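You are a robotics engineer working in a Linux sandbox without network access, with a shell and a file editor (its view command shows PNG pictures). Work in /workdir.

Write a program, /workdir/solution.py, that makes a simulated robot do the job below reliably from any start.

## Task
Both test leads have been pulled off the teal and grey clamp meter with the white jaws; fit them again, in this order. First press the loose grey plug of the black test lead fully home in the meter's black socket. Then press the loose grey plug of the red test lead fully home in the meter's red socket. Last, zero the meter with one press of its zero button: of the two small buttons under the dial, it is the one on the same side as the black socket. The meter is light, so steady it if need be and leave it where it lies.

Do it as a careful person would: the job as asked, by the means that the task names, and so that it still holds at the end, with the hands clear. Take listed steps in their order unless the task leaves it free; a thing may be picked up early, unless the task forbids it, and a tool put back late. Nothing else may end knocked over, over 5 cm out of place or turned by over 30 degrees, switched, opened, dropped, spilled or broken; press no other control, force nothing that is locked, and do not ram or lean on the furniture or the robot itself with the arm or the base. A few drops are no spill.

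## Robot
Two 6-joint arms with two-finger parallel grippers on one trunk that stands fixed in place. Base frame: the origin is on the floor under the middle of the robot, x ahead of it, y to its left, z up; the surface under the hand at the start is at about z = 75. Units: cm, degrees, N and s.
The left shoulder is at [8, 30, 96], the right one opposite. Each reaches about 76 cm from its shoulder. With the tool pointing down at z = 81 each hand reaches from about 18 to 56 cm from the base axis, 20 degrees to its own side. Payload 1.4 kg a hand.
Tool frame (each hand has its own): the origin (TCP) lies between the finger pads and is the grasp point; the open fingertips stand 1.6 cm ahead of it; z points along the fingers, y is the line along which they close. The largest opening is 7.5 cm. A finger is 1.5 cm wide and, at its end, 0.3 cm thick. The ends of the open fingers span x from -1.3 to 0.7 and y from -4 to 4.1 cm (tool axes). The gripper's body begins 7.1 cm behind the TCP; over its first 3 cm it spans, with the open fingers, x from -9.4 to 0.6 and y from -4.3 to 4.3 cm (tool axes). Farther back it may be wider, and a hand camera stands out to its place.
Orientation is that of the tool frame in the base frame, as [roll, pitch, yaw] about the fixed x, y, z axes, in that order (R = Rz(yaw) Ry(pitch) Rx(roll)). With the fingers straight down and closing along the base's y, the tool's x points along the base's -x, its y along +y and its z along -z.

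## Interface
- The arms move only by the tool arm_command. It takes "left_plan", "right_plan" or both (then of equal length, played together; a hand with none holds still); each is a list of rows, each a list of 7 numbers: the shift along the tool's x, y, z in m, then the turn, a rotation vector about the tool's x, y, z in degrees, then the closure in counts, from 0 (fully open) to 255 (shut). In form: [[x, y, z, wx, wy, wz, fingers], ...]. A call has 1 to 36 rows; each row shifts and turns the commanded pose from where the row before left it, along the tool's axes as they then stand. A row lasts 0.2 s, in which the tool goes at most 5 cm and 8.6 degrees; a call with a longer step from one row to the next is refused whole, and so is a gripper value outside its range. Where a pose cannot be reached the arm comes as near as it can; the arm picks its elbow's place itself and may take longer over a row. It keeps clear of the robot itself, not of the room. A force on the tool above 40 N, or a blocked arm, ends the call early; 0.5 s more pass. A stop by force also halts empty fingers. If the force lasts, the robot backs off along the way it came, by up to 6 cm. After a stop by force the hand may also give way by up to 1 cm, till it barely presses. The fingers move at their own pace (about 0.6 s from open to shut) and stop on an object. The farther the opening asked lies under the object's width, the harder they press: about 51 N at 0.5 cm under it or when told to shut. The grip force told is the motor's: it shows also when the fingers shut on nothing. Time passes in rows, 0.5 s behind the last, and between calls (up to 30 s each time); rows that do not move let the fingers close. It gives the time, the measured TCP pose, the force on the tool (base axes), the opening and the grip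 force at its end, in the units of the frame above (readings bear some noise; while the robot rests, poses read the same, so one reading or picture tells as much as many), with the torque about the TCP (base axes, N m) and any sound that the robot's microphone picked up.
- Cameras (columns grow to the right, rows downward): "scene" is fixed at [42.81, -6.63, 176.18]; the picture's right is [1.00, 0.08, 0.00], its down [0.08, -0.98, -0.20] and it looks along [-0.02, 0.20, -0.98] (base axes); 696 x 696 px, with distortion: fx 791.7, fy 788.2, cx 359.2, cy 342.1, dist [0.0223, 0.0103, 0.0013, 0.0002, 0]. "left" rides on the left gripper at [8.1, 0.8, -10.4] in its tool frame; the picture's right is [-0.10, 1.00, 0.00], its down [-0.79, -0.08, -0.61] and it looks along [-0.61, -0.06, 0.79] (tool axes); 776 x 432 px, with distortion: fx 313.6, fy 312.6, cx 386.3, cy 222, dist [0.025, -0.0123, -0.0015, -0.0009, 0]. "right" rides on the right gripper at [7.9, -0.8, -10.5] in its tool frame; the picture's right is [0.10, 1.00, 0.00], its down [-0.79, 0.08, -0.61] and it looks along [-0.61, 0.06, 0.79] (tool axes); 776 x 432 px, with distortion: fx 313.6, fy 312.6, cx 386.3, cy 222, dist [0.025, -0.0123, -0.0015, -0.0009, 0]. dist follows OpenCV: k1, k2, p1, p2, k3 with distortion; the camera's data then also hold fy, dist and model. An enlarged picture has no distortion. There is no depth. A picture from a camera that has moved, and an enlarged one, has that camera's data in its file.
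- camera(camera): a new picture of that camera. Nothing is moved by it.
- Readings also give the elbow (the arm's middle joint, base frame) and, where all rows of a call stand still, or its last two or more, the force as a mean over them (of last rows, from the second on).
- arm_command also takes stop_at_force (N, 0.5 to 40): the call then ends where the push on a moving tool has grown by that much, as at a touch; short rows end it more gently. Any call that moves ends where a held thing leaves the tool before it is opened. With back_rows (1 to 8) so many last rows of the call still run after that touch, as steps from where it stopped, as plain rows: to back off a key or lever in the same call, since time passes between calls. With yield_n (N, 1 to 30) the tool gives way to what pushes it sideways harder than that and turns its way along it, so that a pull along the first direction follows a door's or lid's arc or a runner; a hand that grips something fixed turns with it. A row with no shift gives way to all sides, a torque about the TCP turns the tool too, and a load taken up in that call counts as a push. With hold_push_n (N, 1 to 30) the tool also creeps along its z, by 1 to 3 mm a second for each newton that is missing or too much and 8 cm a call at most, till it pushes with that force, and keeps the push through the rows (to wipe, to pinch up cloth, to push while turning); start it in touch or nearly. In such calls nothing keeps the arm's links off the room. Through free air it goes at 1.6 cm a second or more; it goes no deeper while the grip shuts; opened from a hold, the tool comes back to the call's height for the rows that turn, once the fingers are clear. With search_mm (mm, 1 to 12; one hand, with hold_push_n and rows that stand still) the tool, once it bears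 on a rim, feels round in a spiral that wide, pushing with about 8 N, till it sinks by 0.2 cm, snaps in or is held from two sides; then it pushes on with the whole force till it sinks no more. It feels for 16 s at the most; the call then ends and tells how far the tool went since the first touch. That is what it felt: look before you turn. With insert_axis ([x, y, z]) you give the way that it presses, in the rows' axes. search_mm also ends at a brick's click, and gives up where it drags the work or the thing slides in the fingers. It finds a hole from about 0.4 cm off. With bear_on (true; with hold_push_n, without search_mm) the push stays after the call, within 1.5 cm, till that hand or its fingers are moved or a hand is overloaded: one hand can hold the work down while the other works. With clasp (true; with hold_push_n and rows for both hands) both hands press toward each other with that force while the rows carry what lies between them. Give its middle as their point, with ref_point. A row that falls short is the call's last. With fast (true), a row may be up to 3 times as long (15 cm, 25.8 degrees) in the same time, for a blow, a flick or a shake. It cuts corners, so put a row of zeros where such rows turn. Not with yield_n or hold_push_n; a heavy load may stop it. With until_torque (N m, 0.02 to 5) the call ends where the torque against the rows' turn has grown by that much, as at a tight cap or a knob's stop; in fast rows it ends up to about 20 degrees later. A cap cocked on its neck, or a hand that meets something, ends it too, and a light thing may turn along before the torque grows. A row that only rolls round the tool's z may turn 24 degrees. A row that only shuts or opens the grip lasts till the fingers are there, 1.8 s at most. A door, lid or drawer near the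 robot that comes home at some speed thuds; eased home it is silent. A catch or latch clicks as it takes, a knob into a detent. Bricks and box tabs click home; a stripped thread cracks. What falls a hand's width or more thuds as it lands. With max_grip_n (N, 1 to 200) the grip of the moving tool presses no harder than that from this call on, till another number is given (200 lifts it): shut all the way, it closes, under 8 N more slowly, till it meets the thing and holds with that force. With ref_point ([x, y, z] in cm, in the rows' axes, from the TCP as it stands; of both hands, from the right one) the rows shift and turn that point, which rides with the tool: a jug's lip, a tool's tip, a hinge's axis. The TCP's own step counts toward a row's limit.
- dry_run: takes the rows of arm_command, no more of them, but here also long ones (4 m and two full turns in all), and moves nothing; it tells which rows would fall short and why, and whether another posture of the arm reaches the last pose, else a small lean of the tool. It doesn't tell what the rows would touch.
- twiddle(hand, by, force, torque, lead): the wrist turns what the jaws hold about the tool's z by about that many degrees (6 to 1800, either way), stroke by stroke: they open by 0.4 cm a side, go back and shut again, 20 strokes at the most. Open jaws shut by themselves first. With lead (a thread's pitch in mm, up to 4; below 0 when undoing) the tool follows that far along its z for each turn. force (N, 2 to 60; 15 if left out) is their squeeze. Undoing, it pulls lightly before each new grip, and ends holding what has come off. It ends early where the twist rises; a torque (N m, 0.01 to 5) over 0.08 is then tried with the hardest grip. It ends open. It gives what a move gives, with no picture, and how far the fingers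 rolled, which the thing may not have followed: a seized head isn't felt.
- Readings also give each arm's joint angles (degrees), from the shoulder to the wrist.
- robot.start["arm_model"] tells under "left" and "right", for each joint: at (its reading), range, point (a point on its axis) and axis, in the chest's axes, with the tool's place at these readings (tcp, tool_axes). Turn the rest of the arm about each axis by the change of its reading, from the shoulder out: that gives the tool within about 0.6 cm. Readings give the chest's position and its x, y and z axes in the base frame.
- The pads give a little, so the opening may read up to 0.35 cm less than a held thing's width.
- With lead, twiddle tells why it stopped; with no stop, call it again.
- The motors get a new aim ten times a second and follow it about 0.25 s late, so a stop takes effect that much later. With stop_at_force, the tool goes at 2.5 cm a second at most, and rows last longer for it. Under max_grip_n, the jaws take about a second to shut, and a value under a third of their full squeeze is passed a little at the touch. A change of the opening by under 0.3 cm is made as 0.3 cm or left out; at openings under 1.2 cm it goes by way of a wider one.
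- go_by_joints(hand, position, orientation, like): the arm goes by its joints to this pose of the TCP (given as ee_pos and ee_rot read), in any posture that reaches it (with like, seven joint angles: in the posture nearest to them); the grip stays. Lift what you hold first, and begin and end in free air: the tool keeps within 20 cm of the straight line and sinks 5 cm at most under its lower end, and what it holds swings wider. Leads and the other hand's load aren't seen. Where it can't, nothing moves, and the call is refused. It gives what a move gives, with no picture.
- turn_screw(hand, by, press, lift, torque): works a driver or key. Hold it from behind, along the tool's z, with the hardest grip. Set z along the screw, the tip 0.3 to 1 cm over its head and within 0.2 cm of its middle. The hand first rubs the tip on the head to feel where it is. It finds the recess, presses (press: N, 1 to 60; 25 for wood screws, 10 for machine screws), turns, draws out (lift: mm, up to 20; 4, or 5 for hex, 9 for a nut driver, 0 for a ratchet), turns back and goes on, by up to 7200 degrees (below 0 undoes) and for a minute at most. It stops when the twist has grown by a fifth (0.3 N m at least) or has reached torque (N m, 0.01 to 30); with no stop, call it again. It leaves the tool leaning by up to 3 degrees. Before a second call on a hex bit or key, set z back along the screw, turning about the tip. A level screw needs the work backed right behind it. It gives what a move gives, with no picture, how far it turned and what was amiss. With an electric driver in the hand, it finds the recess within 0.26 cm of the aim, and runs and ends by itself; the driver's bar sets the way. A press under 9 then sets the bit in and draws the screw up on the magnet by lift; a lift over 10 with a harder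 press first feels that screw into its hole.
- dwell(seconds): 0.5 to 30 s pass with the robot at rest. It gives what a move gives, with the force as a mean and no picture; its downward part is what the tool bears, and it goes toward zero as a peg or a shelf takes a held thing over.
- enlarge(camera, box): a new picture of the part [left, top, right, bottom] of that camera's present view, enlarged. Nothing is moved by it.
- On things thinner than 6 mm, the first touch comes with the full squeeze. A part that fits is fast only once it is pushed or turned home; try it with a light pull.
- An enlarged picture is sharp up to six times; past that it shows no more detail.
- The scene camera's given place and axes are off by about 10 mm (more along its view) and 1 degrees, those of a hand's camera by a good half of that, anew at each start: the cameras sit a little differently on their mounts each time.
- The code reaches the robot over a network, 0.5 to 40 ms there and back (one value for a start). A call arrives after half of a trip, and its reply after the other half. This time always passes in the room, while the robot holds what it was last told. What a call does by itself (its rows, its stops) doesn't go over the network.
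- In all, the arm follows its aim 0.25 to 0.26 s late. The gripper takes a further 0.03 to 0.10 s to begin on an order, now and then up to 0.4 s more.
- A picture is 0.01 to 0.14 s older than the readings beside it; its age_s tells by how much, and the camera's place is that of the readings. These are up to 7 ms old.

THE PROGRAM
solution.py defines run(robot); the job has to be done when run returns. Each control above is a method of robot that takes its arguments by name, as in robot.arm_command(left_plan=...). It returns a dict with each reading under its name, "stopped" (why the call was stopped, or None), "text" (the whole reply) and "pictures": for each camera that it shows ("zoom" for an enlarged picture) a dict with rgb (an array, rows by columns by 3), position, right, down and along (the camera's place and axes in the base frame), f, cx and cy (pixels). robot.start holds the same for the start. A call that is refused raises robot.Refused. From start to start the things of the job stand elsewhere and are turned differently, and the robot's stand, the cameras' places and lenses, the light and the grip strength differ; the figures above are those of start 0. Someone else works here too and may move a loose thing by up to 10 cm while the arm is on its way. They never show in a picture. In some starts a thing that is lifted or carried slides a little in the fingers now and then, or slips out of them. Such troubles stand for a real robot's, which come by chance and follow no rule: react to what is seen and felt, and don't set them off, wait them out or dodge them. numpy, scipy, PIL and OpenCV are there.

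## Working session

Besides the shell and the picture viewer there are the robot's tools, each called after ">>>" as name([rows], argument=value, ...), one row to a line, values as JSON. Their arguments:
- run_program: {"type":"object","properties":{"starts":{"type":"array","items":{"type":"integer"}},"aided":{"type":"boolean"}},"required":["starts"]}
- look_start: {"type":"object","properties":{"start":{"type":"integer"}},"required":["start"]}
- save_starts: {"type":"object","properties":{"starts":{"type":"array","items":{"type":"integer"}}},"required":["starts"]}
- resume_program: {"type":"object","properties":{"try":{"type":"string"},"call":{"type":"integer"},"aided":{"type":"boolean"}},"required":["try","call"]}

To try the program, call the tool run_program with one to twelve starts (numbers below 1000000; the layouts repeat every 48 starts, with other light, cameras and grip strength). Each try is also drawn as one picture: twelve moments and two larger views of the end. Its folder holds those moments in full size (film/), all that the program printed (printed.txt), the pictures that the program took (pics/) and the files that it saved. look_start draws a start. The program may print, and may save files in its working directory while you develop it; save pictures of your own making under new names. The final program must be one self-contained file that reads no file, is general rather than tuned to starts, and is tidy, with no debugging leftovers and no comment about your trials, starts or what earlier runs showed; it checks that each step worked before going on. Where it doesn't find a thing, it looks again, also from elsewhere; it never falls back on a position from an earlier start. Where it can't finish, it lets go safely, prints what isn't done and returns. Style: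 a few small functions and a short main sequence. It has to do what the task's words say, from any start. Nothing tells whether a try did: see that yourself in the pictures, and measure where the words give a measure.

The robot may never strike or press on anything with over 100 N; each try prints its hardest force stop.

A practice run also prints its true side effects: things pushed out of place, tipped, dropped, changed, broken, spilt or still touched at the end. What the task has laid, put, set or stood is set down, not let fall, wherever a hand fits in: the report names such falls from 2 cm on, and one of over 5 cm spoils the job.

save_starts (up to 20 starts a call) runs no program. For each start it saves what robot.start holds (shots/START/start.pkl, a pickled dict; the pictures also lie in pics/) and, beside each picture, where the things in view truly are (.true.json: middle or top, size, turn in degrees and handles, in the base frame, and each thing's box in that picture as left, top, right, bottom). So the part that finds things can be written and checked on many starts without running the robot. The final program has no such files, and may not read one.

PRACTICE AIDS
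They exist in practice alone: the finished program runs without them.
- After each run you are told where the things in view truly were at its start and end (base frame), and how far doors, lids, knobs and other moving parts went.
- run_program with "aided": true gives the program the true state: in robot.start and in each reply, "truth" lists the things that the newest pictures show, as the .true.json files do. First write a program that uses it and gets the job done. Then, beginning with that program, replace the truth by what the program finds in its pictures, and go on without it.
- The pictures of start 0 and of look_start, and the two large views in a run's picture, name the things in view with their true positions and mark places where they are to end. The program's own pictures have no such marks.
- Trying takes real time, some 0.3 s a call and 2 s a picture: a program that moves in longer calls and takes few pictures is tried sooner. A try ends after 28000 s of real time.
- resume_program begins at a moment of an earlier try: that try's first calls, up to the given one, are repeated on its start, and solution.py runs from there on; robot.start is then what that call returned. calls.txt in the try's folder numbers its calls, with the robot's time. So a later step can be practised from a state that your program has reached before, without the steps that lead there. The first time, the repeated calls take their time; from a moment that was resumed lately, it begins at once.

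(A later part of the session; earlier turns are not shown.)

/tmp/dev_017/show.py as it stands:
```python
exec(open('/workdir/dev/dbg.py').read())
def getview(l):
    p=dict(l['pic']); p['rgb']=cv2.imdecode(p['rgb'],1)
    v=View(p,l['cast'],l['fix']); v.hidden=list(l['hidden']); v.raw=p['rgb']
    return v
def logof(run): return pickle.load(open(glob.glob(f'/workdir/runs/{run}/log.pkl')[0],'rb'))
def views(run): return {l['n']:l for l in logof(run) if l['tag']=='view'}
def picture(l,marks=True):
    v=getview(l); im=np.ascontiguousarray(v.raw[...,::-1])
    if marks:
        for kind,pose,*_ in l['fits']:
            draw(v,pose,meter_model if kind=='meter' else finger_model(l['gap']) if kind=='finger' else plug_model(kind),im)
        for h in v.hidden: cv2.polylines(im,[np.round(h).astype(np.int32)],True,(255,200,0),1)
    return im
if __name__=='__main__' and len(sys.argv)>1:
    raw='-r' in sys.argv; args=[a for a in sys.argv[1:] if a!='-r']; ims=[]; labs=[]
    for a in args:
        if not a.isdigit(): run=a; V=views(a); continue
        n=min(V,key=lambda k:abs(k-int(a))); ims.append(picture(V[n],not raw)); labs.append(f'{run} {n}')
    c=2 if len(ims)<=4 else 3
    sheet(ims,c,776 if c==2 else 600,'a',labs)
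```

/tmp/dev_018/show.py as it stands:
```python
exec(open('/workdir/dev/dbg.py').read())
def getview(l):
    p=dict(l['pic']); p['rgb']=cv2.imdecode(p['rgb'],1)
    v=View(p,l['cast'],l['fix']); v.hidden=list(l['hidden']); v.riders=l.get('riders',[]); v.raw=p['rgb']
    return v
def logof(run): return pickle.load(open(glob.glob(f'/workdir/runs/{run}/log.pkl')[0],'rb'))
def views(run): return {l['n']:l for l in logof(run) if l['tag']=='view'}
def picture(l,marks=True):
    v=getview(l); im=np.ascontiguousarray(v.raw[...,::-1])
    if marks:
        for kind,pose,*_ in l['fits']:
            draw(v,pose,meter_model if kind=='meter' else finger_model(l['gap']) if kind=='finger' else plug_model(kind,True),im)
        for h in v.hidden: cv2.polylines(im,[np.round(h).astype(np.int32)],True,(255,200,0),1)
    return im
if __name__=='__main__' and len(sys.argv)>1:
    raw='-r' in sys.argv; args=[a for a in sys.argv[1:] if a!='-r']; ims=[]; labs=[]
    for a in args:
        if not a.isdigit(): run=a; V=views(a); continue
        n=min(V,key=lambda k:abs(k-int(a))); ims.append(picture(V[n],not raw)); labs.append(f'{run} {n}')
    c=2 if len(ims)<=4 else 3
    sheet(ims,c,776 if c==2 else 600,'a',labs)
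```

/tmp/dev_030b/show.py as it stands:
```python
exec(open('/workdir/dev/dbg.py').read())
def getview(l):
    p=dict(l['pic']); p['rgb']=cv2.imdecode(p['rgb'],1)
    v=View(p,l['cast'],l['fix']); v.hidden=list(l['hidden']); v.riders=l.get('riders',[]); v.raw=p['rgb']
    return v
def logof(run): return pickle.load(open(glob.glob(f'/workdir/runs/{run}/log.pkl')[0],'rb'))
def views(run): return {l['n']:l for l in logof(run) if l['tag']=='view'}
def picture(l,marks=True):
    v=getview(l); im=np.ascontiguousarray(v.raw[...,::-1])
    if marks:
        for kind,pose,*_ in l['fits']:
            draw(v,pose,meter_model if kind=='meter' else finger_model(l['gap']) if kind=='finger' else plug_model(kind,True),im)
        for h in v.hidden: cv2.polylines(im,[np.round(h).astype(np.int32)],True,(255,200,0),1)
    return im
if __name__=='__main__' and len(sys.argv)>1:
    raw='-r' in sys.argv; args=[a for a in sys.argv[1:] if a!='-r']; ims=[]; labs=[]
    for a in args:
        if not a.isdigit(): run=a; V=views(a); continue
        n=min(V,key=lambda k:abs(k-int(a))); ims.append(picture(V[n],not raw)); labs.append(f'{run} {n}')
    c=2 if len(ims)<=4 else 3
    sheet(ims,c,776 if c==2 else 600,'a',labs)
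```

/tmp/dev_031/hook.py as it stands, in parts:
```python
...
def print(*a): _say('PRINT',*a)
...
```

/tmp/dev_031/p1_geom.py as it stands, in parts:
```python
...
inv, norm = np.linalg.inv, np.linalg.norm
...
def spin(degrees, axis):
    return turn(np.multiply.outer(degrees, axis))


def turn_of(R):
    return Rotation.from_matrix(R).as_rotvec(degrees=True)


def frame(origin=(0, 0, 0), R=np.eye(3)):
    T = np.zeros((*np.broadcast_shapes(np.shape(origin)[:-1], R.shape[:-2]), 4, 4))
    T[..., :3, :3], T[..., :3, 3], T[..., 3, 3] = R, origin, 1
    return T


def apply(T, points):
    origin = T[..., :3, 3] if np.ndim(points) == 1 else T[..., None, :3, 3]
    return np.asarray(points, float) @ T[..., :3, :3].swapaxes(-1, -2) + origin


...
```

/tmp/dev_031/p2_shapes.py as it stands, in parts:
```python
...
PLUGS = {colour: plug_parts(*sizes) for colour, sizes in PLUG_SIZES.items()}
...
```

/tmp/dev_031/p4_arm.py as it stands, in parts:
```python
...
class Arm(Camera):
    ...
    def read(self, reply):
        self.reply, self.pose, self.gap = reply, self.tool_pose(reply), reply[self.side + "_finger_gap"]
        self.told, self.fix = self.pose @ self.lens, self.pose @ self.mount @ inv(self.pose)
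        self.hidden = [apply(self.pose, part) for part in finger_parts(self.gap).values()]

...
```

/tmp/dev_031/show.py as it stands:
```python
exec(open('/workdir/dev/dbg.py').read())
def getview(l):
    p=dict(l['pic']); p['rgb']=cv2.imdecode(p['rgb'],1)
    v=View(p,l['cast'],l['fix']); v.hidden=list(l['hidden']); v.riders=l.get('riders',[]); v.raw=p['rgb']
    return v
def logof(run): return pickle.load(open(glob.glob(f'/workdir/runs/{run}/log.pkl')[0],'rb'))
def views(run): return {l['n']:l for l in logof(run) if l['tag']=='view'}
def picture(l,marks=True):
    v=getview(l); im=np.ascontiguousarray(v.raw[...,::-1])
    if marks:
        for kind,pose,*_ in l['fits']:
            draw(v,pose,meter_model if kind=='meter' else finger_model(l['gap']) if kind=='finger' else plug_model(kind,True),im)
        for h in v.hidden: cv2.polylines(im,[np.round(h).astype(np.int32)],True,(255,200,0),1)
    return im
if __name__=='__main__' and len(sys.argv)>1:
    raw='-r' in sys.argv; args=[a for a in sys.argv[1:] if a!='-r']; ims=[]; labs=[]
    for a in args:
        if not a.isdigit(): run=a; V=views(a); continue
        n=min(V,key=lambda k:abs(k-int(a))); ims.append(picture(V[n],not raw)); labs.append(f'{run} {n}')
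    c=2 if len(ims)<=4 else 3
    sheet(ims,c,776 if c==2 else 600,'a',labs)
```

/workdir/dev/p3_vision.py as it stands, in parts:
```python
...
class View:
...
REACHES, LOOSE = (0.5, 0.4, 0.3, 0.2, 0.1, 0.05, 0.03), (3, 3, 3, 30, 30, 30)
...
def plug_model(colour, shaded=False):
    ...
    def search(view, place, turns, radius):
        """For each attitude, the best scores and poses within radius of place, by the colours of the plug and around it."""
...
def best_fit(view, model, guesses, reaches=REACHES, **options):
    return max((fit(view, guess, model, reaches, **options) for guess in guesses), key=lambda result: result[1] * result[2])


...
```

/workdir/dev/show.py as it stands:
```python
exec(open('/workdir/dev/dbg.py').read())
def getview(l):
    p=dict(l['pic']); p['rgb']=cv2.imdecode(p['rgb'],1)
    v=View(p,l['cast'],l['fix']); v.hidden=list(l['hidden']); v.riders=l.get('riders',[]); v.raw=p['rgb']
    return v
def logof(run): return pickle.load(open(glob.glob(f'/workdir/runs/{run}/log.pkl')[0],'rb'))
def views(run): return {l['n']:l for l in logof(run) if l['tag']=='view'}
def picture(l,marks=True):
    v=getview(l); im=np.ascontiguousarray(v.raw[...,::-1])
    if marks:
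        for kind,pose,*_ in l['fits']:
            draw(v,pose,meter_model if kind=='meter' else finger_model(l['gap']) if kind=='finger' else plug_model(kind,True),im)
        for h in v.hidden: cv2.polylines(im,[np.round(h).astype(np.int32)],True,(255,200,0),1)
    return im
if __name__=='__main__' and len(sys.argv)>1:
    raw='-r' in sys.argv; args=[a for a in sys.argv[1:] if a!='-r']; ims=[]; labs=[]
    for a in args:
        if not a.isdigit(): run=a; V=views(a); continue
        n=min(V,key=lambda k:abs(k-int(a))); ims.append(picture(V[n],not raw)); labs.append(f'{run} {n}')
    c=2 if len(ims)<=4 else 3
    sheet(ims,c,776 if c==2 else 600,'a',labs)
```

View /workdir/viz/a.png

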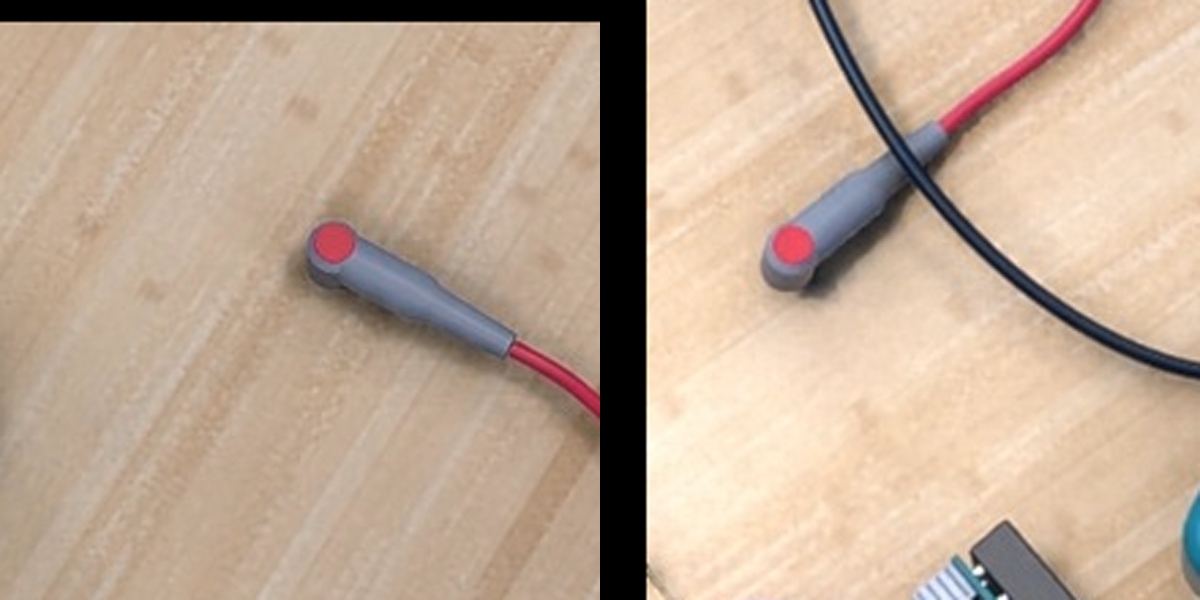

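```bash
cd /workdir; awk '$1>=236 && $1<=243' runs/031_start84/log.txt | cut -c1-170; awk '$1>=170 && $1<=190' runs/031_start84/log.txt | cut -c1-170; python3 dev/show.py 031_start84 -r 242 175 183 184
```

```text
238 350.8  fit scene red [ 34.45 -19.54  77.71] z[-0.22 -0.18  0.96] h161 0.91 171 moved [-0.41 -0.23  2.71] 47
240 350.8 PLUG red [ 34.7  -20.21  75.1 ] z[-0.22 -0.18  0.96] h161 anchor [-9.52 22.85] free inf ease 29 lacks -inf spots 142
241 371.3   move r 10 [ 36.36 -18.94  83.78] h-20 t35 r-5 lag [-0.88 -0.35 -0.11] F [-1.1 -2.2  1.1] gap 3.07 lee11
242 371.3  fit right red [ 36.77 -29.94  74.34] z[-0.44  0.34  0.83] h-146 0.42 93 moved [ 3.13 -9.35 -1.45] 62
242 371.3 PRINT Starting this step again: the plug is not where it was.
243 375.8   move r 3 [ 36.43 -18.89  83.76] h-20 t35 r-4 lag [-0.95 -0.4  -0.09] F [ 1.  -0.4  1.5] gap 7.5 lee11
170 251.0   move r 3 [ 35.58 -14.86  78.81] h3 t24 r-8 lag [0.11 0.02 0.42] F [ 0.1 -0.3 -3.9] gap 0.98 lee10
171 251.0  fit right red [ 35.74 -15.16  76.81] z[0.13 0.16 0.98] h-178 0.69 43 moved [ 0.02 -0.01  0.04] 2
171 251.0  fit right red [ 35.79 -15.17  76.79] z[0.13 0.17 0.98] h-178 0.70 45 moved [ 0.44  0.   -0.08] 1
172 252.9   move r 5 [ 39.51 -14.94  83.29] h3 t24 r-9 lag [0.3  0.04 0.42] F [-1.6  0.5 -2.3] gap 0.98 lee25
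173 252.9  fit right red [ 39.67 -15.27  81.28] z[0.14 0.17 0.98] h-178 0.70 39 moved [ 0.01 -0.01 -0.01] 0
173 252.9  fit right red [ 39.72 -15.29  81.26] z[0.14 0.18 0.97] h-178 0.69 42 moved [ 0.44 -0.   -0.08] 1
174 257.3   move r 17 [50.62 -9.07 84.26] h88 t29 r6 lag [ 0.4 -0.  -0.5] F [-11.8  -3.6  -0.3] gap 0.98 lee12
175 257.3  fit right meter [51.46 -5.58 77.47] z[0.1  0.04 0.99] h91 0.71 157 moved [0.38 1.15 0.31] 2
176 257.3  fit right red [50.55 -8.83 82.3 ] z[0.11 0.06 0.99] h-92 0.69 42 moved [ 0.12 -0.08  0.05] 1
176 257.3  fit right red [50.55 -8.81 82.3 ] z[0.11 0.06 0.99] h-92 0.69 42 moved [ 0.02  0.42 -0.03] 0
176 257.3 CARRY yaw -174 sl8 h88 t29 r6
176 257.3  settle [ 2.35  3.18 -2.96] 12.9
177 262.2   move r 11 [54.88 -5.76 82.06] h97 t41 r1 lag [-1.47 -0.34 -1.22] F [10.8  0.8  2.1] gap 0.98 lee3
178 262.2  fit right red [54.85 -5.1  80.08] z[ 0.04 -0.14  0.99] h-83 0.55 36 moved [-0.05  0.01 -0.12] 0
178 262.2  fit right red [54.87 -5.03 80.06] z[ 0.02 -0.15  0.99] h-83 0.61 39 moved [-0.03  0.46  0.05] 1
179 262.2  fit right meter [ 52.94 -10.26  79.55] z[-0.02  0.12  0.99] h89 0.07 17 moved [ 1.48 -4.69  2.08] 8
179 262.2  fit right meter [51.41 -5.76 77.34] z[-0.02 -0.    1.  ] h90 0.06 15 moved [-0.05 -0.18 -0.14] 7
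180 262.2  fit right meter [53.95 -4.33 77.61] z[0.09 0.03 1.  ] h97 0.70 132 moved [2.49 1.25 0.14] 6
180 262.2   base [-0.86  0.61  2.5 ]
180 262.2  settle [ 0.55  0.84 -0.53] 8.3
181 266.1   text right hand out of reach, approached as far as the arm can: row 5 (row 5: joint 4 at its end (1 is at the shoulder); short by 1.3 cm and 1.0 degrees)
181 266.1   move r 9 [50.76 -6.93 79.87] h103 t39 r12 lag [0. 0. 0.] F [ 4.5  1.2 -3.4] gap 0.96 lee-5
182 266.1  fit right red [50.38 -6.29 77.94] z[ 0.21 -0.09  0.97] h-79 0.46 29 moved [0.06 0.04 0.06] 0
182 266.1  fit right red [50.39 -6.31 77.94] z[ 0.21 -0.08  0.98] h-79 0.46 30 moved [-0.06  0.36  0.06] 0
182 266.1  fit right red [50.64 -6.25 78.99] z[ 0.25 -0.26  0.93] h-81 0.47 22 moved [0.12 0.82 1.16] 11
183 266.1  fit right meter [54.3  -1.95 76.48] z[ 0.38 -0.04  0.93] h94 0.06 14 moved [ 0.35  2.38 -1.13] 18
183 266.1  fit right meter [54.   -4.37 77.52] z[0.14 0.01 0.99] h95 0.03 6 moved [ 0.05 -0.04 -0.09] 4
184 266.1  fit right meter [52.49 -7.99 77.16] z[0.33 0.02 0.94] h102 0.16 30 moved [-1.46 -3.66 -0.45] 16
184 266.1 PRINT Starting this step again: the meter is not where it was.
184 266.1 BEGIN lay_down
185 272.6 STOPPED stopped in row 5 (right hand): the arm was blocked; the commanded pose is now the measured one
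185 272.6   text stopped in row 5 (right hand): the arm was blocked; the commanded pose is now the measured one
185 272.6 PRINT While letting go, the right arm has stopped in row 5 (right hand): the arm was blocked; the commanded pose is now the measured one.
185 272.6 BEGIN lay_down
186 274.2 STOPPED stopped in row 1 (right hand): the arm was blocked; the commanded pose is now the measured one
186 274.2   text stopped in row 1 (right hand): the arm was blocked; the commanded pose is now the measured one
186 274.2 PRINT While letting go, the right arm has stopped in row 1 (right hand): the arm was blocked; the commanded pose is now the measured one.
186 274.2 BEGIN lay_down
187 275.8 STOPPED stopped in row 1 (right hand): the arm was blocked; the commanded pose is now the measured one
187 275.8   text stopped in row 1 (right hand): the arm was blocked; the commanded pose is now the measured one
187 275.8 PRINT While letting go, the right arm has stopped in row 1 (right hand): the arm was blocked; the commanded pose is now the measured one.
188 277.2   move r 3 [47.28 -7.19 88.2 ] h103 t40 r7 lag [-0.04 -0.06  0.14] F [-8.  -1.7 -2.3] gap 1.78 lee9
189 278.8   move r 5 [48.34 -6.75 93.16] h104 t40 r6 lag [-0.65 -0.33  0.16] F [ 2.2 -0.1  0.4] gap 1.76 lee-5
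190 280.4   move r 3 [48.25 -6.81 93.24] h103 t40 r6 lag [-0.56 -0.27  0.08] F [ 2.8  0.  -0.2] gap 7.5 lee-5
```

View /workdir/viz/a.png

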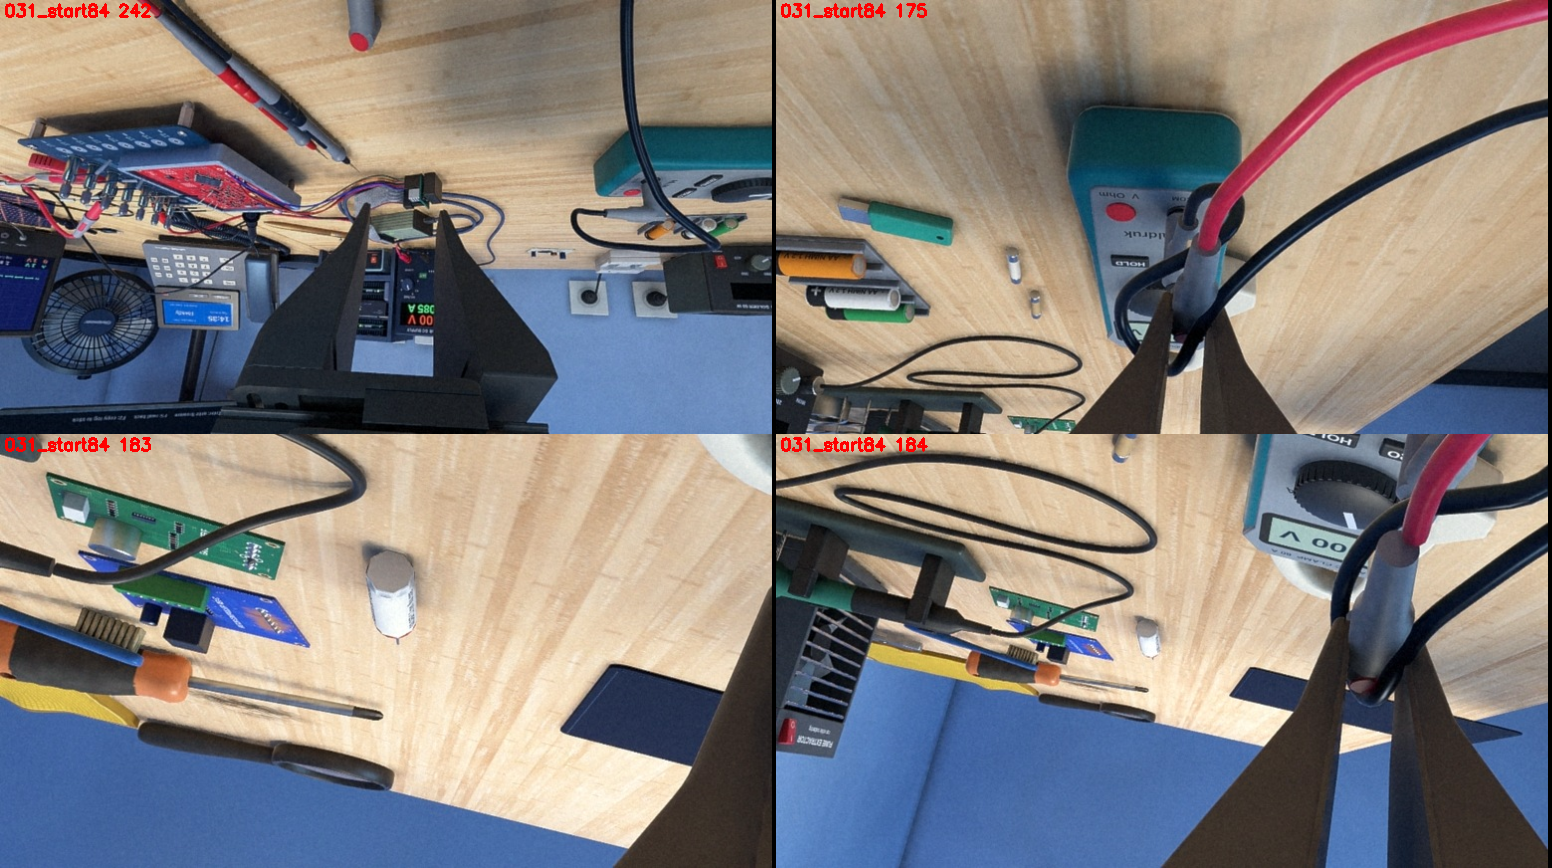

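```bash
cd /workdir; awk '$1>=84 && $1<=100' runs/031_start84/log.txt | cut -c1-150 | grep -v -E 'nudge|settle'; echo; awk '$1>=39 && $1<=70' runs/031_start76/log.txt | grep -E 'right black|BEGIN|CARRY|move r' | cut -c1-150; python3 dev/show.py 031_start76 41 59 62 86
```

```text
 84 108.7   move r 13 [33.4  -7.39 83.2 ] h-36 t38 r-5 lag [ 0.22 -0.   -0.27] F [-1.4 -3.6  0.6] gap 2.62 lee9
 85 108.7  fit right red [ 33.2  -11.11  75.34] z[0.05 0.22 0.97] h146 0.90 124 moved [-0.59 -1.43  0.28] 9
 85 108.7 GRASP right seat [ 33.2  -11.11  75.34] z[0.05 0.22 0.97] h146 cost 17.1 flip 1 h-34 t30 r-2 right 10
 86 113.9   move r 9 [ 33.   -10.49  79.51] h-34 t31 r-2 lag [-0.01  0.   -0.21] F [-4.1 -3.5  1.3] gap 2.93 lee7
 87 113.9  fit right red [ 32.99 -10.78  74.71] z[0.03 0.23 0.97] h147 0.94 124 moved [-0.2   0.34 -0.63] 1
 88 116.3   move r 8 [32.76 -9.9  79.08] h-34 t31 r-2 lag [-0.33 -0.18 -0.37] F [-1.2  0.1  1.4] gap 2.93 lee5
 89 116.3  fit right red [ 33.14 -10.78  74.8 ] z[0.03 0.24 0.97] h147 0.93 121 moved [0.15 0.   0.09] 0
 90 117.4   move r 2 [ 32.55 -10.17  78.8 ] h-34 t31 r-2 lag [-0.29 -0.08 -0.2 ] F [0.6 1.5 0.9] gap 2.93 lee5
 91 117.4  fit right red [ 33.12 -10.74  74.73] z[0.03 0.24 0.97] h147 0.93 118 moved [-0.02  0.04 -0.06] 0
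 92 119.9   move r 9 [ 32.63 -10.19  76.8 ] h-34 t31 r-2 lag [-0.23 -0.2  -0.38] F [-0.7  0.1  2.1] gap 2.93 lee6
 93 121.2   move r 3 [ 32.63 -10.25  76.69] h-34 t31 r-2 lag [-0.23 -0.14 -0.27] F [ 0.  -1.1  0.8] gap 0.98 lee6
 93 121.2 TAKEN 0.98
 94 122.4   move r 3 [ 33.52 -10.01  79.02] h-34 t31 r-3 lag [0.27 0.28 0.6 ] F [-1.2 -0.5 -3.3] gap 0.94 lee10
 95 122.4  fit right red [ 34.11 -10.54  76.94] z[-0.07  0.11  0.99] h150 0.23 18 moved [ 0.08 -0.04  0.  ] 4
 95 122.4  fit right red [ 34.   -10.49  76.68] z[-0.21  0.22  0.95] h152 0.95 94 moved [ 0.23 -0.15 -0.21] 11
 96 124.8   move r 6 [40.1  -8.9  84.09] h-34 t31 r-2 lag [0.3  0.08 0.01] F [-5.8 -4.4  0.2] gap 0.94 lee31
 97 124.8  fit right red [40.58 -9.33 81.77] z[-0.23  0.21  0.95] h152 0.95 101 moved [-0.01  0.02  0.02] 1
 98 130.0   move r 23 [52.66 -8.8  85.8 ] h84 t21 r1 lag [ 0.29 -0.04 -0.31] F [-6.5 -0.9  0.1] gap 0.96 lee7
 99 130.0  fit right meter [51.46 -5.92 77.79] z[0.09 0.05 0.99] h91 0.90 175 moved [-0.38  1.22 -0.58] 7
100 130.0  fit right red [52.75 -8.59 83.44] z[-0.01 -0.13  0.99] h-94 0.73 79 moved [ 0.12 -0.01  0.04] 3
100 130.0 PRINT Starting this step again: the socket is out of reach with this grasp.
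100 130.0 BEGIN lay_down

 39  70.1   move r 3 [ 26.9  -10.27  78.02] h167 t10 r24 lag [-0.04 -0.26 -0.29] F [0.5 0.6 2.9] gap 0.98 lee0
 40  71.2   move r 3 [26.93 -8.89 80.09] h167 t9 r25 lag [-0.12  0.28  0.24] F [-0.2 -2.1 -1.1] gap 0.98 lee2
 41  71.2  fit right black [27.36 -9.95 77.87] z[-0.48  0.47  0.74] h-178 0.93 40 moved [ 0.06  0.1  -0.02] 2
 41  71.2 BEGIN draw_lead
 43  77.2   move r 18 [ 24.92 -12.54  77.8 ] h118 t44 r11 lag [0.14 0.2  0.32] F [ 2.3  0.3 -1.2] gap 0.98 lee9
 53 103.0   move r 51 [  4.78 -10.1  106.44] h118 t45 r11 lag [ 0.04 -0.21  0.45] F [ 1.  -1.9 -3.7] gap 0.97 lee9
 54 103.9   move r 2 [  5.9  -10.32 105.21] h117 t45 r10 lag [ 0.07 -0.11  0.04] F [-1.4  1.   2.9] gap 0.97 lee11
 59 111.2  fit right black [  5.14  -9.77 102.85] z[0.17 0.08 0.98] h118 0.33 14 moved [-0.09 -0.06 -0.03] 3
 59 111.2  fit right black [  5.76 -10.95 102.62] z[0.26 0.05 0.96] h119 0.64 37 moved [ 0.8  -1.53 -0.23] 6
 60 119.2   move r 31 [40.63  0.03 85.99] h-42 t39 r-4 lag [ 0.48 -0.3  -0.09] F [-3.8 -3.8 -0.2] gap 0.97 lee11
 62 119.2  fit right black [39.83  0.32 83.45] z[ 0.02 -0.02  1.  ] h-40 0.54 43 moved [-0.08 -0.05  0.  ] 0
 62 119.2  fit right black [39.84  0.31 83.46] z[-0.04  0.03  1.  ] h-34 0.68 42 moved [-0.29  0.24  0.02] 7
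 62 119.2 CARRY yaw 144 sl0 h-42 t39 r-4
 63 123.9   move r 10 [43.87 -2.17 83.32] h-45 t36 r-3 lag [ 0.12 -0.21 -0.31] F [-2.5 -3.3  0. ] gap 0.97 lee17
 64 123.9  fit right black [43.02 -1.7  80.8 ] z[-0.02 -0.02  1.  ] h-36 0.52 40 moved [-0.01  0.02 -0.04] 1
 64 123.9  fit right black [43.16 -1.84 80.74] z[-0.13  0.08  0.99] h-39 0.53 46 moved [-0.18  0.1  -0.06] 9
 66 127.0   move r 9 [43.47 -1.71 83.24] h-45 t36 r-3 lag [ 0.04 -0.2  -0.44] F [-0.2 -1.4  0.9] gap 0.97 lee15
 67 127.0  fit right black [42.64 -1.23 80.71] z[-0.   -0.02  1.  ] h-37 0.50 39 moved [ 0.05 -0.01 -0.02] 0
 67 127.0  fit right black [42.72 -1.31 80.65] z[ 0.02 -0.03  1.  ] h-37 0.53 42 moved [-0.24  0.17 -0.06] 1
 69 129.3   move r 4 [43.41 -1.59 82.01] h-46 t36 r-3 lag [-0.08 -0.26 -0.48] F [-0.9 -2.8  0.8] gap 0.97 lee16
 70 129.3  fit right black [42.49 -1.08 79.5 ] z[ 0.01 -0.05  1.  ] h-44 0.54 51 moved [-0.05  0.02  0.01] 7
 70 129.3  fit right black [42.66 -1.24 79.37] z[ 0.06 -0.08  1.  ] h-45 0.61 48 moved [-0.12  0.12 -0.12] 3
```

View /workdir/viz/a.png

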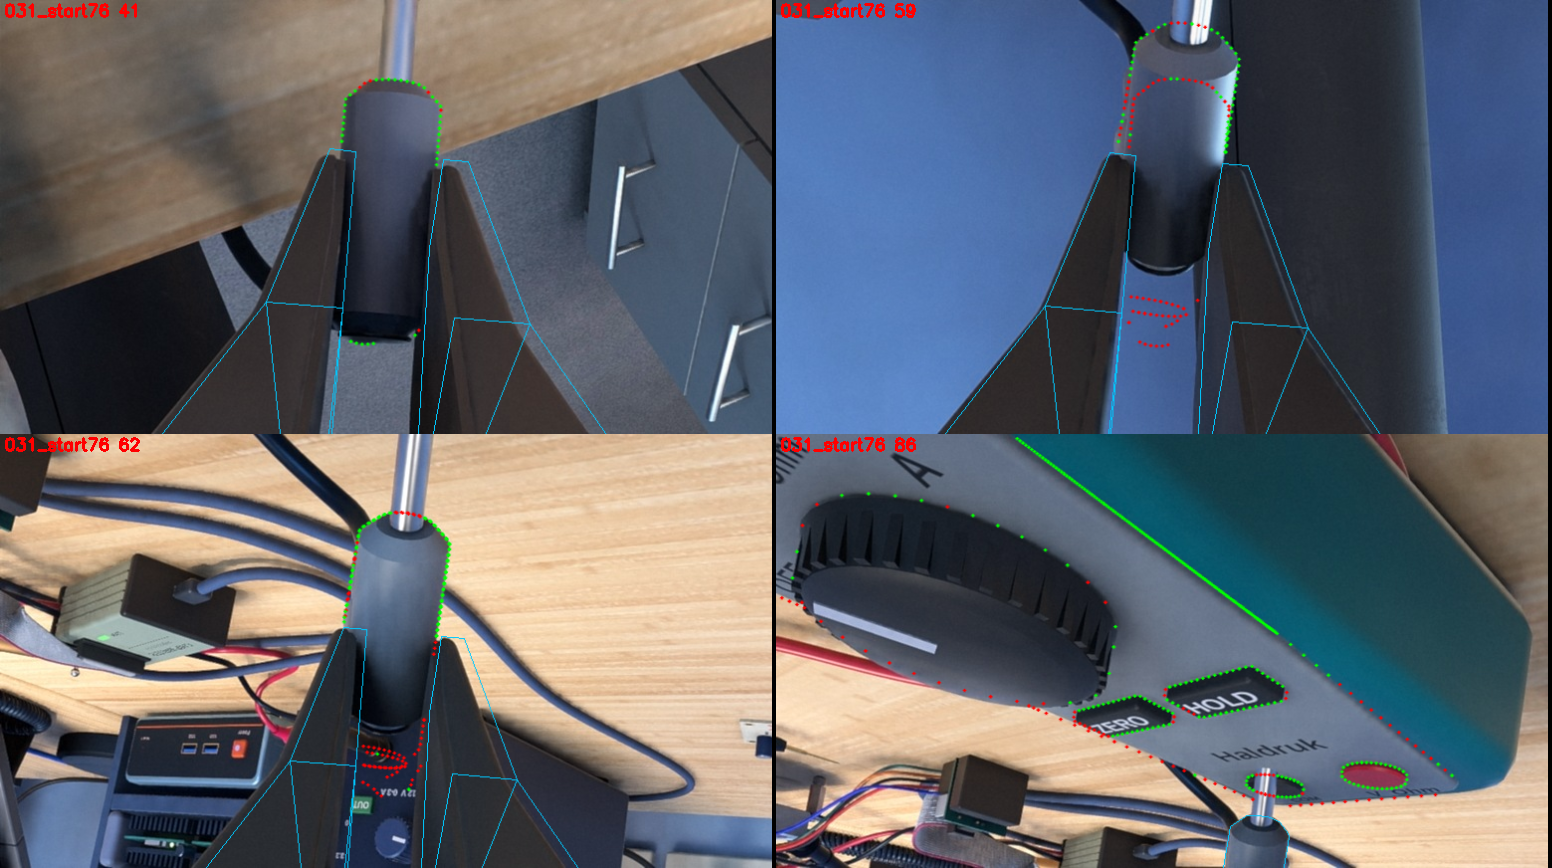

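```bash
cd /workdir; cat > dev/t57.py <<'E'
exec(open('dev/show.py').read().split("if __name__")[0])
for run in sys.argv[1:]:
    V=views(run); k=0
    for n,l in V.items():
        F=l['fits']
        if l['cam']=='scene' or not F or F[0][0] not in PLUGS or l['gap']>1.2: continue
        best=max(F,key=lambda f:f[2]*f[3])
        if best[2]>=0.7: continue
        k+=1
        if k>9: break
        v=getview(l); model=plug_model(F[0][0],True); guess=F[0][4]; pose=F[0][1]
        pivot=apply(inv(pose)@l['pose'],(0.2,0,1.0))
        starts=pose@frame(pivot,spin(np.array([-55,-30,30,55]),Y))@frame(-pivot)
        o=best_fit(v,model,starts,REACHES[1:],slack=(1.5,0.15,1.5,3,30,10),prior=guess)
        print(run,n,F[0][0],f'gap {l["gap"]:.2f} had {best[2]:.2f} {best[3]:.0f} wide {o[1]:.2f} {o[2]:.0f}',turn_of((inv(guess)@o[0])[:3,:3]).round(),(inv(guess)@o[0])[:3,3].round(1),'TAKE' if o[1]>.6 and o[1]*o[2]>1.15*best[2]*best[3] else '',flush=True)
E
python3 dev/t57.py 031_start76 031_start84 031_start58 031_start90 031_start71 030_start44 030_start47 030_start41 | cut -c5-
```

```text
start76 59 black gap 0.97 had 0.64 37 wide 0.67 32 [-4. 50. -4.] [-1.2  0.  -0. ] 
start76 62 black gap 0.97 had 0.68 42 wide 0.63 40 [-3. 46. -4.] [-0.6 -0.1  0.2] 
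start76 64 black gap 0.97 had 0.53 46 wide 0.53 45 [-1. -9. 10.] [ 0.1 -0.  -0.1] 
start76 67 black gap 0.97 had 0.53 42 wide 0.47 44 [ -2. -28. -11.] [ 0.3 -0.   0. ] 
start76 70 black gap 0.97 had 0.61 48 wide 0.61 47 [ -0.   7. -11.] [ 0.2 -0.  -0.1] 
start76 76 black gap 0.97 had 0.61 44 wide 0.74 39 [ -1.  49. -17.] [-0.2 -0.   0.1] 
start76 85 black gap 0.97 had 0.58 44 wide 0.74 39 [ -1.  45. -18.] [-0.5  0.1  0.2] 
start76 88 black gap 0.97 had 0.54 44 wide 0.54 46 [ -3. -18.  -3.] [ 0.3 -0.  -0. ] 
start76 91 black gap 0.97 had 0.55 44 wide 0.54 42 [ -3. -12.   8.] [ 0.1 -0.1  0. ] 
start84 59 black gap 0.98 had 0.46 25 wide 0.57 34 [-1. -9.  1.] [ 0.1 -0.  -0. ] 
start84 62 black gap 0.98 had 0.43 25 wide 0.56 34 [-1. -5.  5.] [ 0.2 -0.  -0.2] 
start84 65 black gap 0.98 had 0.60 22 wide 0.57 36 [-1. -5.  3.] [ 0.3 -0.  -0.2] 
start84 173 red gap 0.98 had 0.69 42 wide 0.69 41 [ 1.  0. -0.] [-0.1  0.  -0. ] 
start84 176 red gap 0.98 had 0.69 42 wide 0.31 42 [-1. 46. -4.] [-2.8  0.  -0.2] 
start84 178 red gap 0.98 had 0.61 39 wide 0.41 29 [-2. -3.  1.] [-0.2 -0.2 -0.5] 
start84 182 red gap 0.96 had 0.46 30 wide 0.29 34 [  0.  46. -11.] [-1.   0.1  0.4] 
start58 82 black gap 0.99 had 0.65 46 wide 0.55 52 [  1. -19.  -8.] [ 0.3  0.2 -0. ] 
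start58 99 black gap 0.99 had 0.69 29 wide 0.50 37 [-1. -6.  2.] [ 0. -0. -0.] 
start58 129 red gap 0.97 had 0.68 35 wide 0.23 30 [ 2. 64.  3.] [-3.   0.   0.8] 
start58 131 red gap 0.97 had 0.50 24 wide 0.45 25 [-0. 12.  2.] [-0.7  0.   0.2] 
start58 134 red gap 0.97 had 0.63 32 wide 0.35 22 [1. 2. 8.] [-0.5  0.  -0.2] 
start58 136 red gap 0.97 had 0.61 30 wide 0.56 28 [-1. -0. -0.] [0. 0. 0.] 
start58 140 red gap 0.97 had 0.55 28 wide 0.48 28 [-3.  3. -0.] [-0.3  0.  -0. ] 
start58 144 red gap 0.97 had 0.48 25 wide 0.27 23 [ 3. 15.  3.] [-2.3  0.  -0.7] 
start58 147 red gap 0.97 had 0.41 23 wide 0.28 21 [ 4. 18.  6.] [-1.4 -0.2 -0.1] 
start90 140 red gap 0.98 had 0.56 33 wide 0.46 19 [ -2. -28. -11.] [-2.3  0.1  1. ] 
start90 162 red gap 0.98 had 0.58 34 wide 0.41 30 [  1. -15.  -5.] [-0.6  0.1  0.1] 
start90 421 black gap 1.01 had 0.53 50 wide 0.44 41 [  2. -19.  -0.] [0.3 0.1 0.1] 
start90 423 black gap 1.01 had 0.57 52 wide 0.56 51 [ 2. -8.  2.] [ 0.5  0.1 -0.1] 
start90 437 black gap 1.01 had 0.65 47 wide 0.63 45 [ 0. -0. -0.] [0. 0. 0.] 
start90 440 black gap 1.01 had 0.66 49 wide 0.63 47 [ 0.  0. -0.] [-0. -0.  0.] 
start90 443 black gap 1.01 had 0.67 54 wide 0.60 48 [-1. -1. -0.] [ 0.2  0.  -0.1] 
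start71 48 black gap 0.99 had 0.68 57 wide 0.44 38 [-0. -7.  0.] [ 0.4 -0.  -0.3] 
start71 100 red gap 0.97 had 0.65 41 wide 0.53 34 [  2. -20. -13.] [0.  0.  0.1] 
start44 120 black gap 0.98 had 0.59 44 wide 0.56 41 [  3. -18.  -8.] [-0.3  0.   0.3] 
start44 123 black gap 0.98 had 0.54 41 wide 0.58 43 [  2. -16. -14.] [-0.2 -0.   0.3] 
start44 133 black gap 0.98 had 0.65 46 wide 0.63 44 [ 0. -0. -0.] [ 0. -0.  0.] 
start44 136 black gap 0.98 had 0.61 43 wide 0.54 40 [  3. -19. -11.] [-0.3 -0.   0.3] 
start44 149 black gap 0.98 had 0.59 48 wide 0.56 39 [0. 3. 5.] [-0. -0. -0.] 
start44 152 black gap 0.98 had 0.53 39 wide 0.56 41 [  3. -18. -10.] [-0.3 -0.   0.4] 
start44 168 black gap 0.98 had 0.56 40 wide 0.50 39 [  3. -18.  -7.] [-0.3 -0.   0.3] 
start44 186 black gap 0.98 had 0.63 46 wide 0.54 42 [  0. -18.   5.] [-0.2 -0.   0.3] 
start44 202 black gap 0.98 had 0.68 49 wide 0.56 43 [  0. -18.   3.] [-0.2  0.   0.3] 
start47 107 black gap 0.97 had 0.52 44 wide 0.28 19 [ -1. -18.  19.] [ 1.5 -0.3  0.4] 
start41 275 red gap 0.98 had 0.65 33 wide 0.39 21 [ 4.  4. -5.] [1.  0.1 0.3] 
start41 284 red gap 0.98 had 0.61 29 wide 0.63 30 [ 1. -1.  1.] [ 0.5 -0.1  0.3] 
start41 287 red gap 0.98 had 0.62 29 wide 0.33 28 [-1. 24. -4.] [-1.  0.  0.] 
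start41 289 red gap 0.98 had 0.57 29 wide 0.41 28 [-2.  9. -7.] [-1.6  0.2 -0.7] 
start41 296 red gap 0.98 had 0.61 24 wide 0.19 9 [ -2.  27. -11.] [2.  0.1 0.4] 
start41 300 red gap 0.98 had 0.46 28 wide 0.37 10 [  0. -16.  -7.] [1.8 0.  0.3] 
start41 304 red gap 0.98 had 0.64 33 wide 0.31 10 [  2. -24.  -1.] [ 3.5 -0.2  0.6] 
start41 308 red gap 0.98 had 0.58 29 wide 0.26 18 [ 3. 19. -4.] [0.7 0.  0.5] 
start41 312 red gap 0.98 had 0.65 31 wide 0.37 18 [-3.  0. -5.] [0.7 0.  0.2] 
```

```bash
cd /workdir; cat > dev/t58.py <<'E'
import re,glob,numpy as np
for d in sorted(glob.glob('runs/0*_start*')):
    if int(d[5:8])<26: continue
    try: L=open(d+'/log.txt').read().split('\n')
    except: continue
    hold=False; prev=None; pend=[]
    for l in L:
        if 'TAKEN' in l: hold=float(l.split()[-1])>0.8
        if 'INSERT' in l or 'PRINT' in l:
            for p in pend: print(d[5:],p,'->',' '.join(l.split()[2:])[-40:])
            pend=[]; hold=hold and 'INSERT False' in l
        m=re.search(r'^ *(\d+).* fit (left|right) (black|red) .* (\d\.\d\d) (\d+) moved \[(.*?)\] (\d+)',l)
        if m and hold:
            n,s,c,mv,a=int(m[1]),float(m[4]),float(m[5]),np.linalg.norm(np.array(m[6].split(),float)),int(m[7])
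            if prev and prev[0]==n and s>.6 and s*c>1.15*prev[1] and mv>0.6: pend.append(f'{n} {m[3]} {s} {c:.0f} mv {mv:.1f} a {a}')
            prev=(n,max(s*c,prev[1] if prev and prev[0]==n else 0))
E
python3 dev/t58.py
```

```text
028_start23 225 red 0.99 109 mv 0.7 a 22 -> INSERT True
030_start37 99 red 0.69 54 mv 1.2 a 4 -> INSERT True
030_start37 115 red 0.71 56 mv 0.8 a 2 -> INSERT True
030_start38 35 black 0.9 80 mv 2.2 a 28 -> INSERT True
030_start38 145 red 0.91 74 mv 1.0 a 5 -> INSERT True
030_start40 143 red 0.96 70 mv 0.8 a 18 -> INSERT True
030_start41 287 red 0.62 29 mv 0.8 a 6 ->  commanded pose is now the measured one.
030_start41 304 red 0.64 33 mv 1.4 a 1 ->  commanded pose is now the measured one.
030_start44 199 black 0.72 54 mv 0.8 a 0 -> INSERT True
030_start46 34 black 0.97 60 mv 0.8 a 9 -> INSERT True
031_start58 129 red 0.68 35 mv 0.8 a 2 ->  commanded pose is now the measured one.
031_start76 59 black 0.64 37 mv 1.7 a 6 -> INSERT False
031_start76 213 black 0.67 36 mv 0.8 a 3 -> INSERT False
031_start76 302 black 0.84 53 mv 0.8 a 2 -> INSERT True
031_start80 39 black 0.75 37 mv 0.7 a 1 -> INSERT True
031_start80 47 black 0.72 35 mv 0.8 a 9 -> INSERT True
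031_start84 39 black 0.76 29 mv 0.9 a 1 -> INSERT True
```

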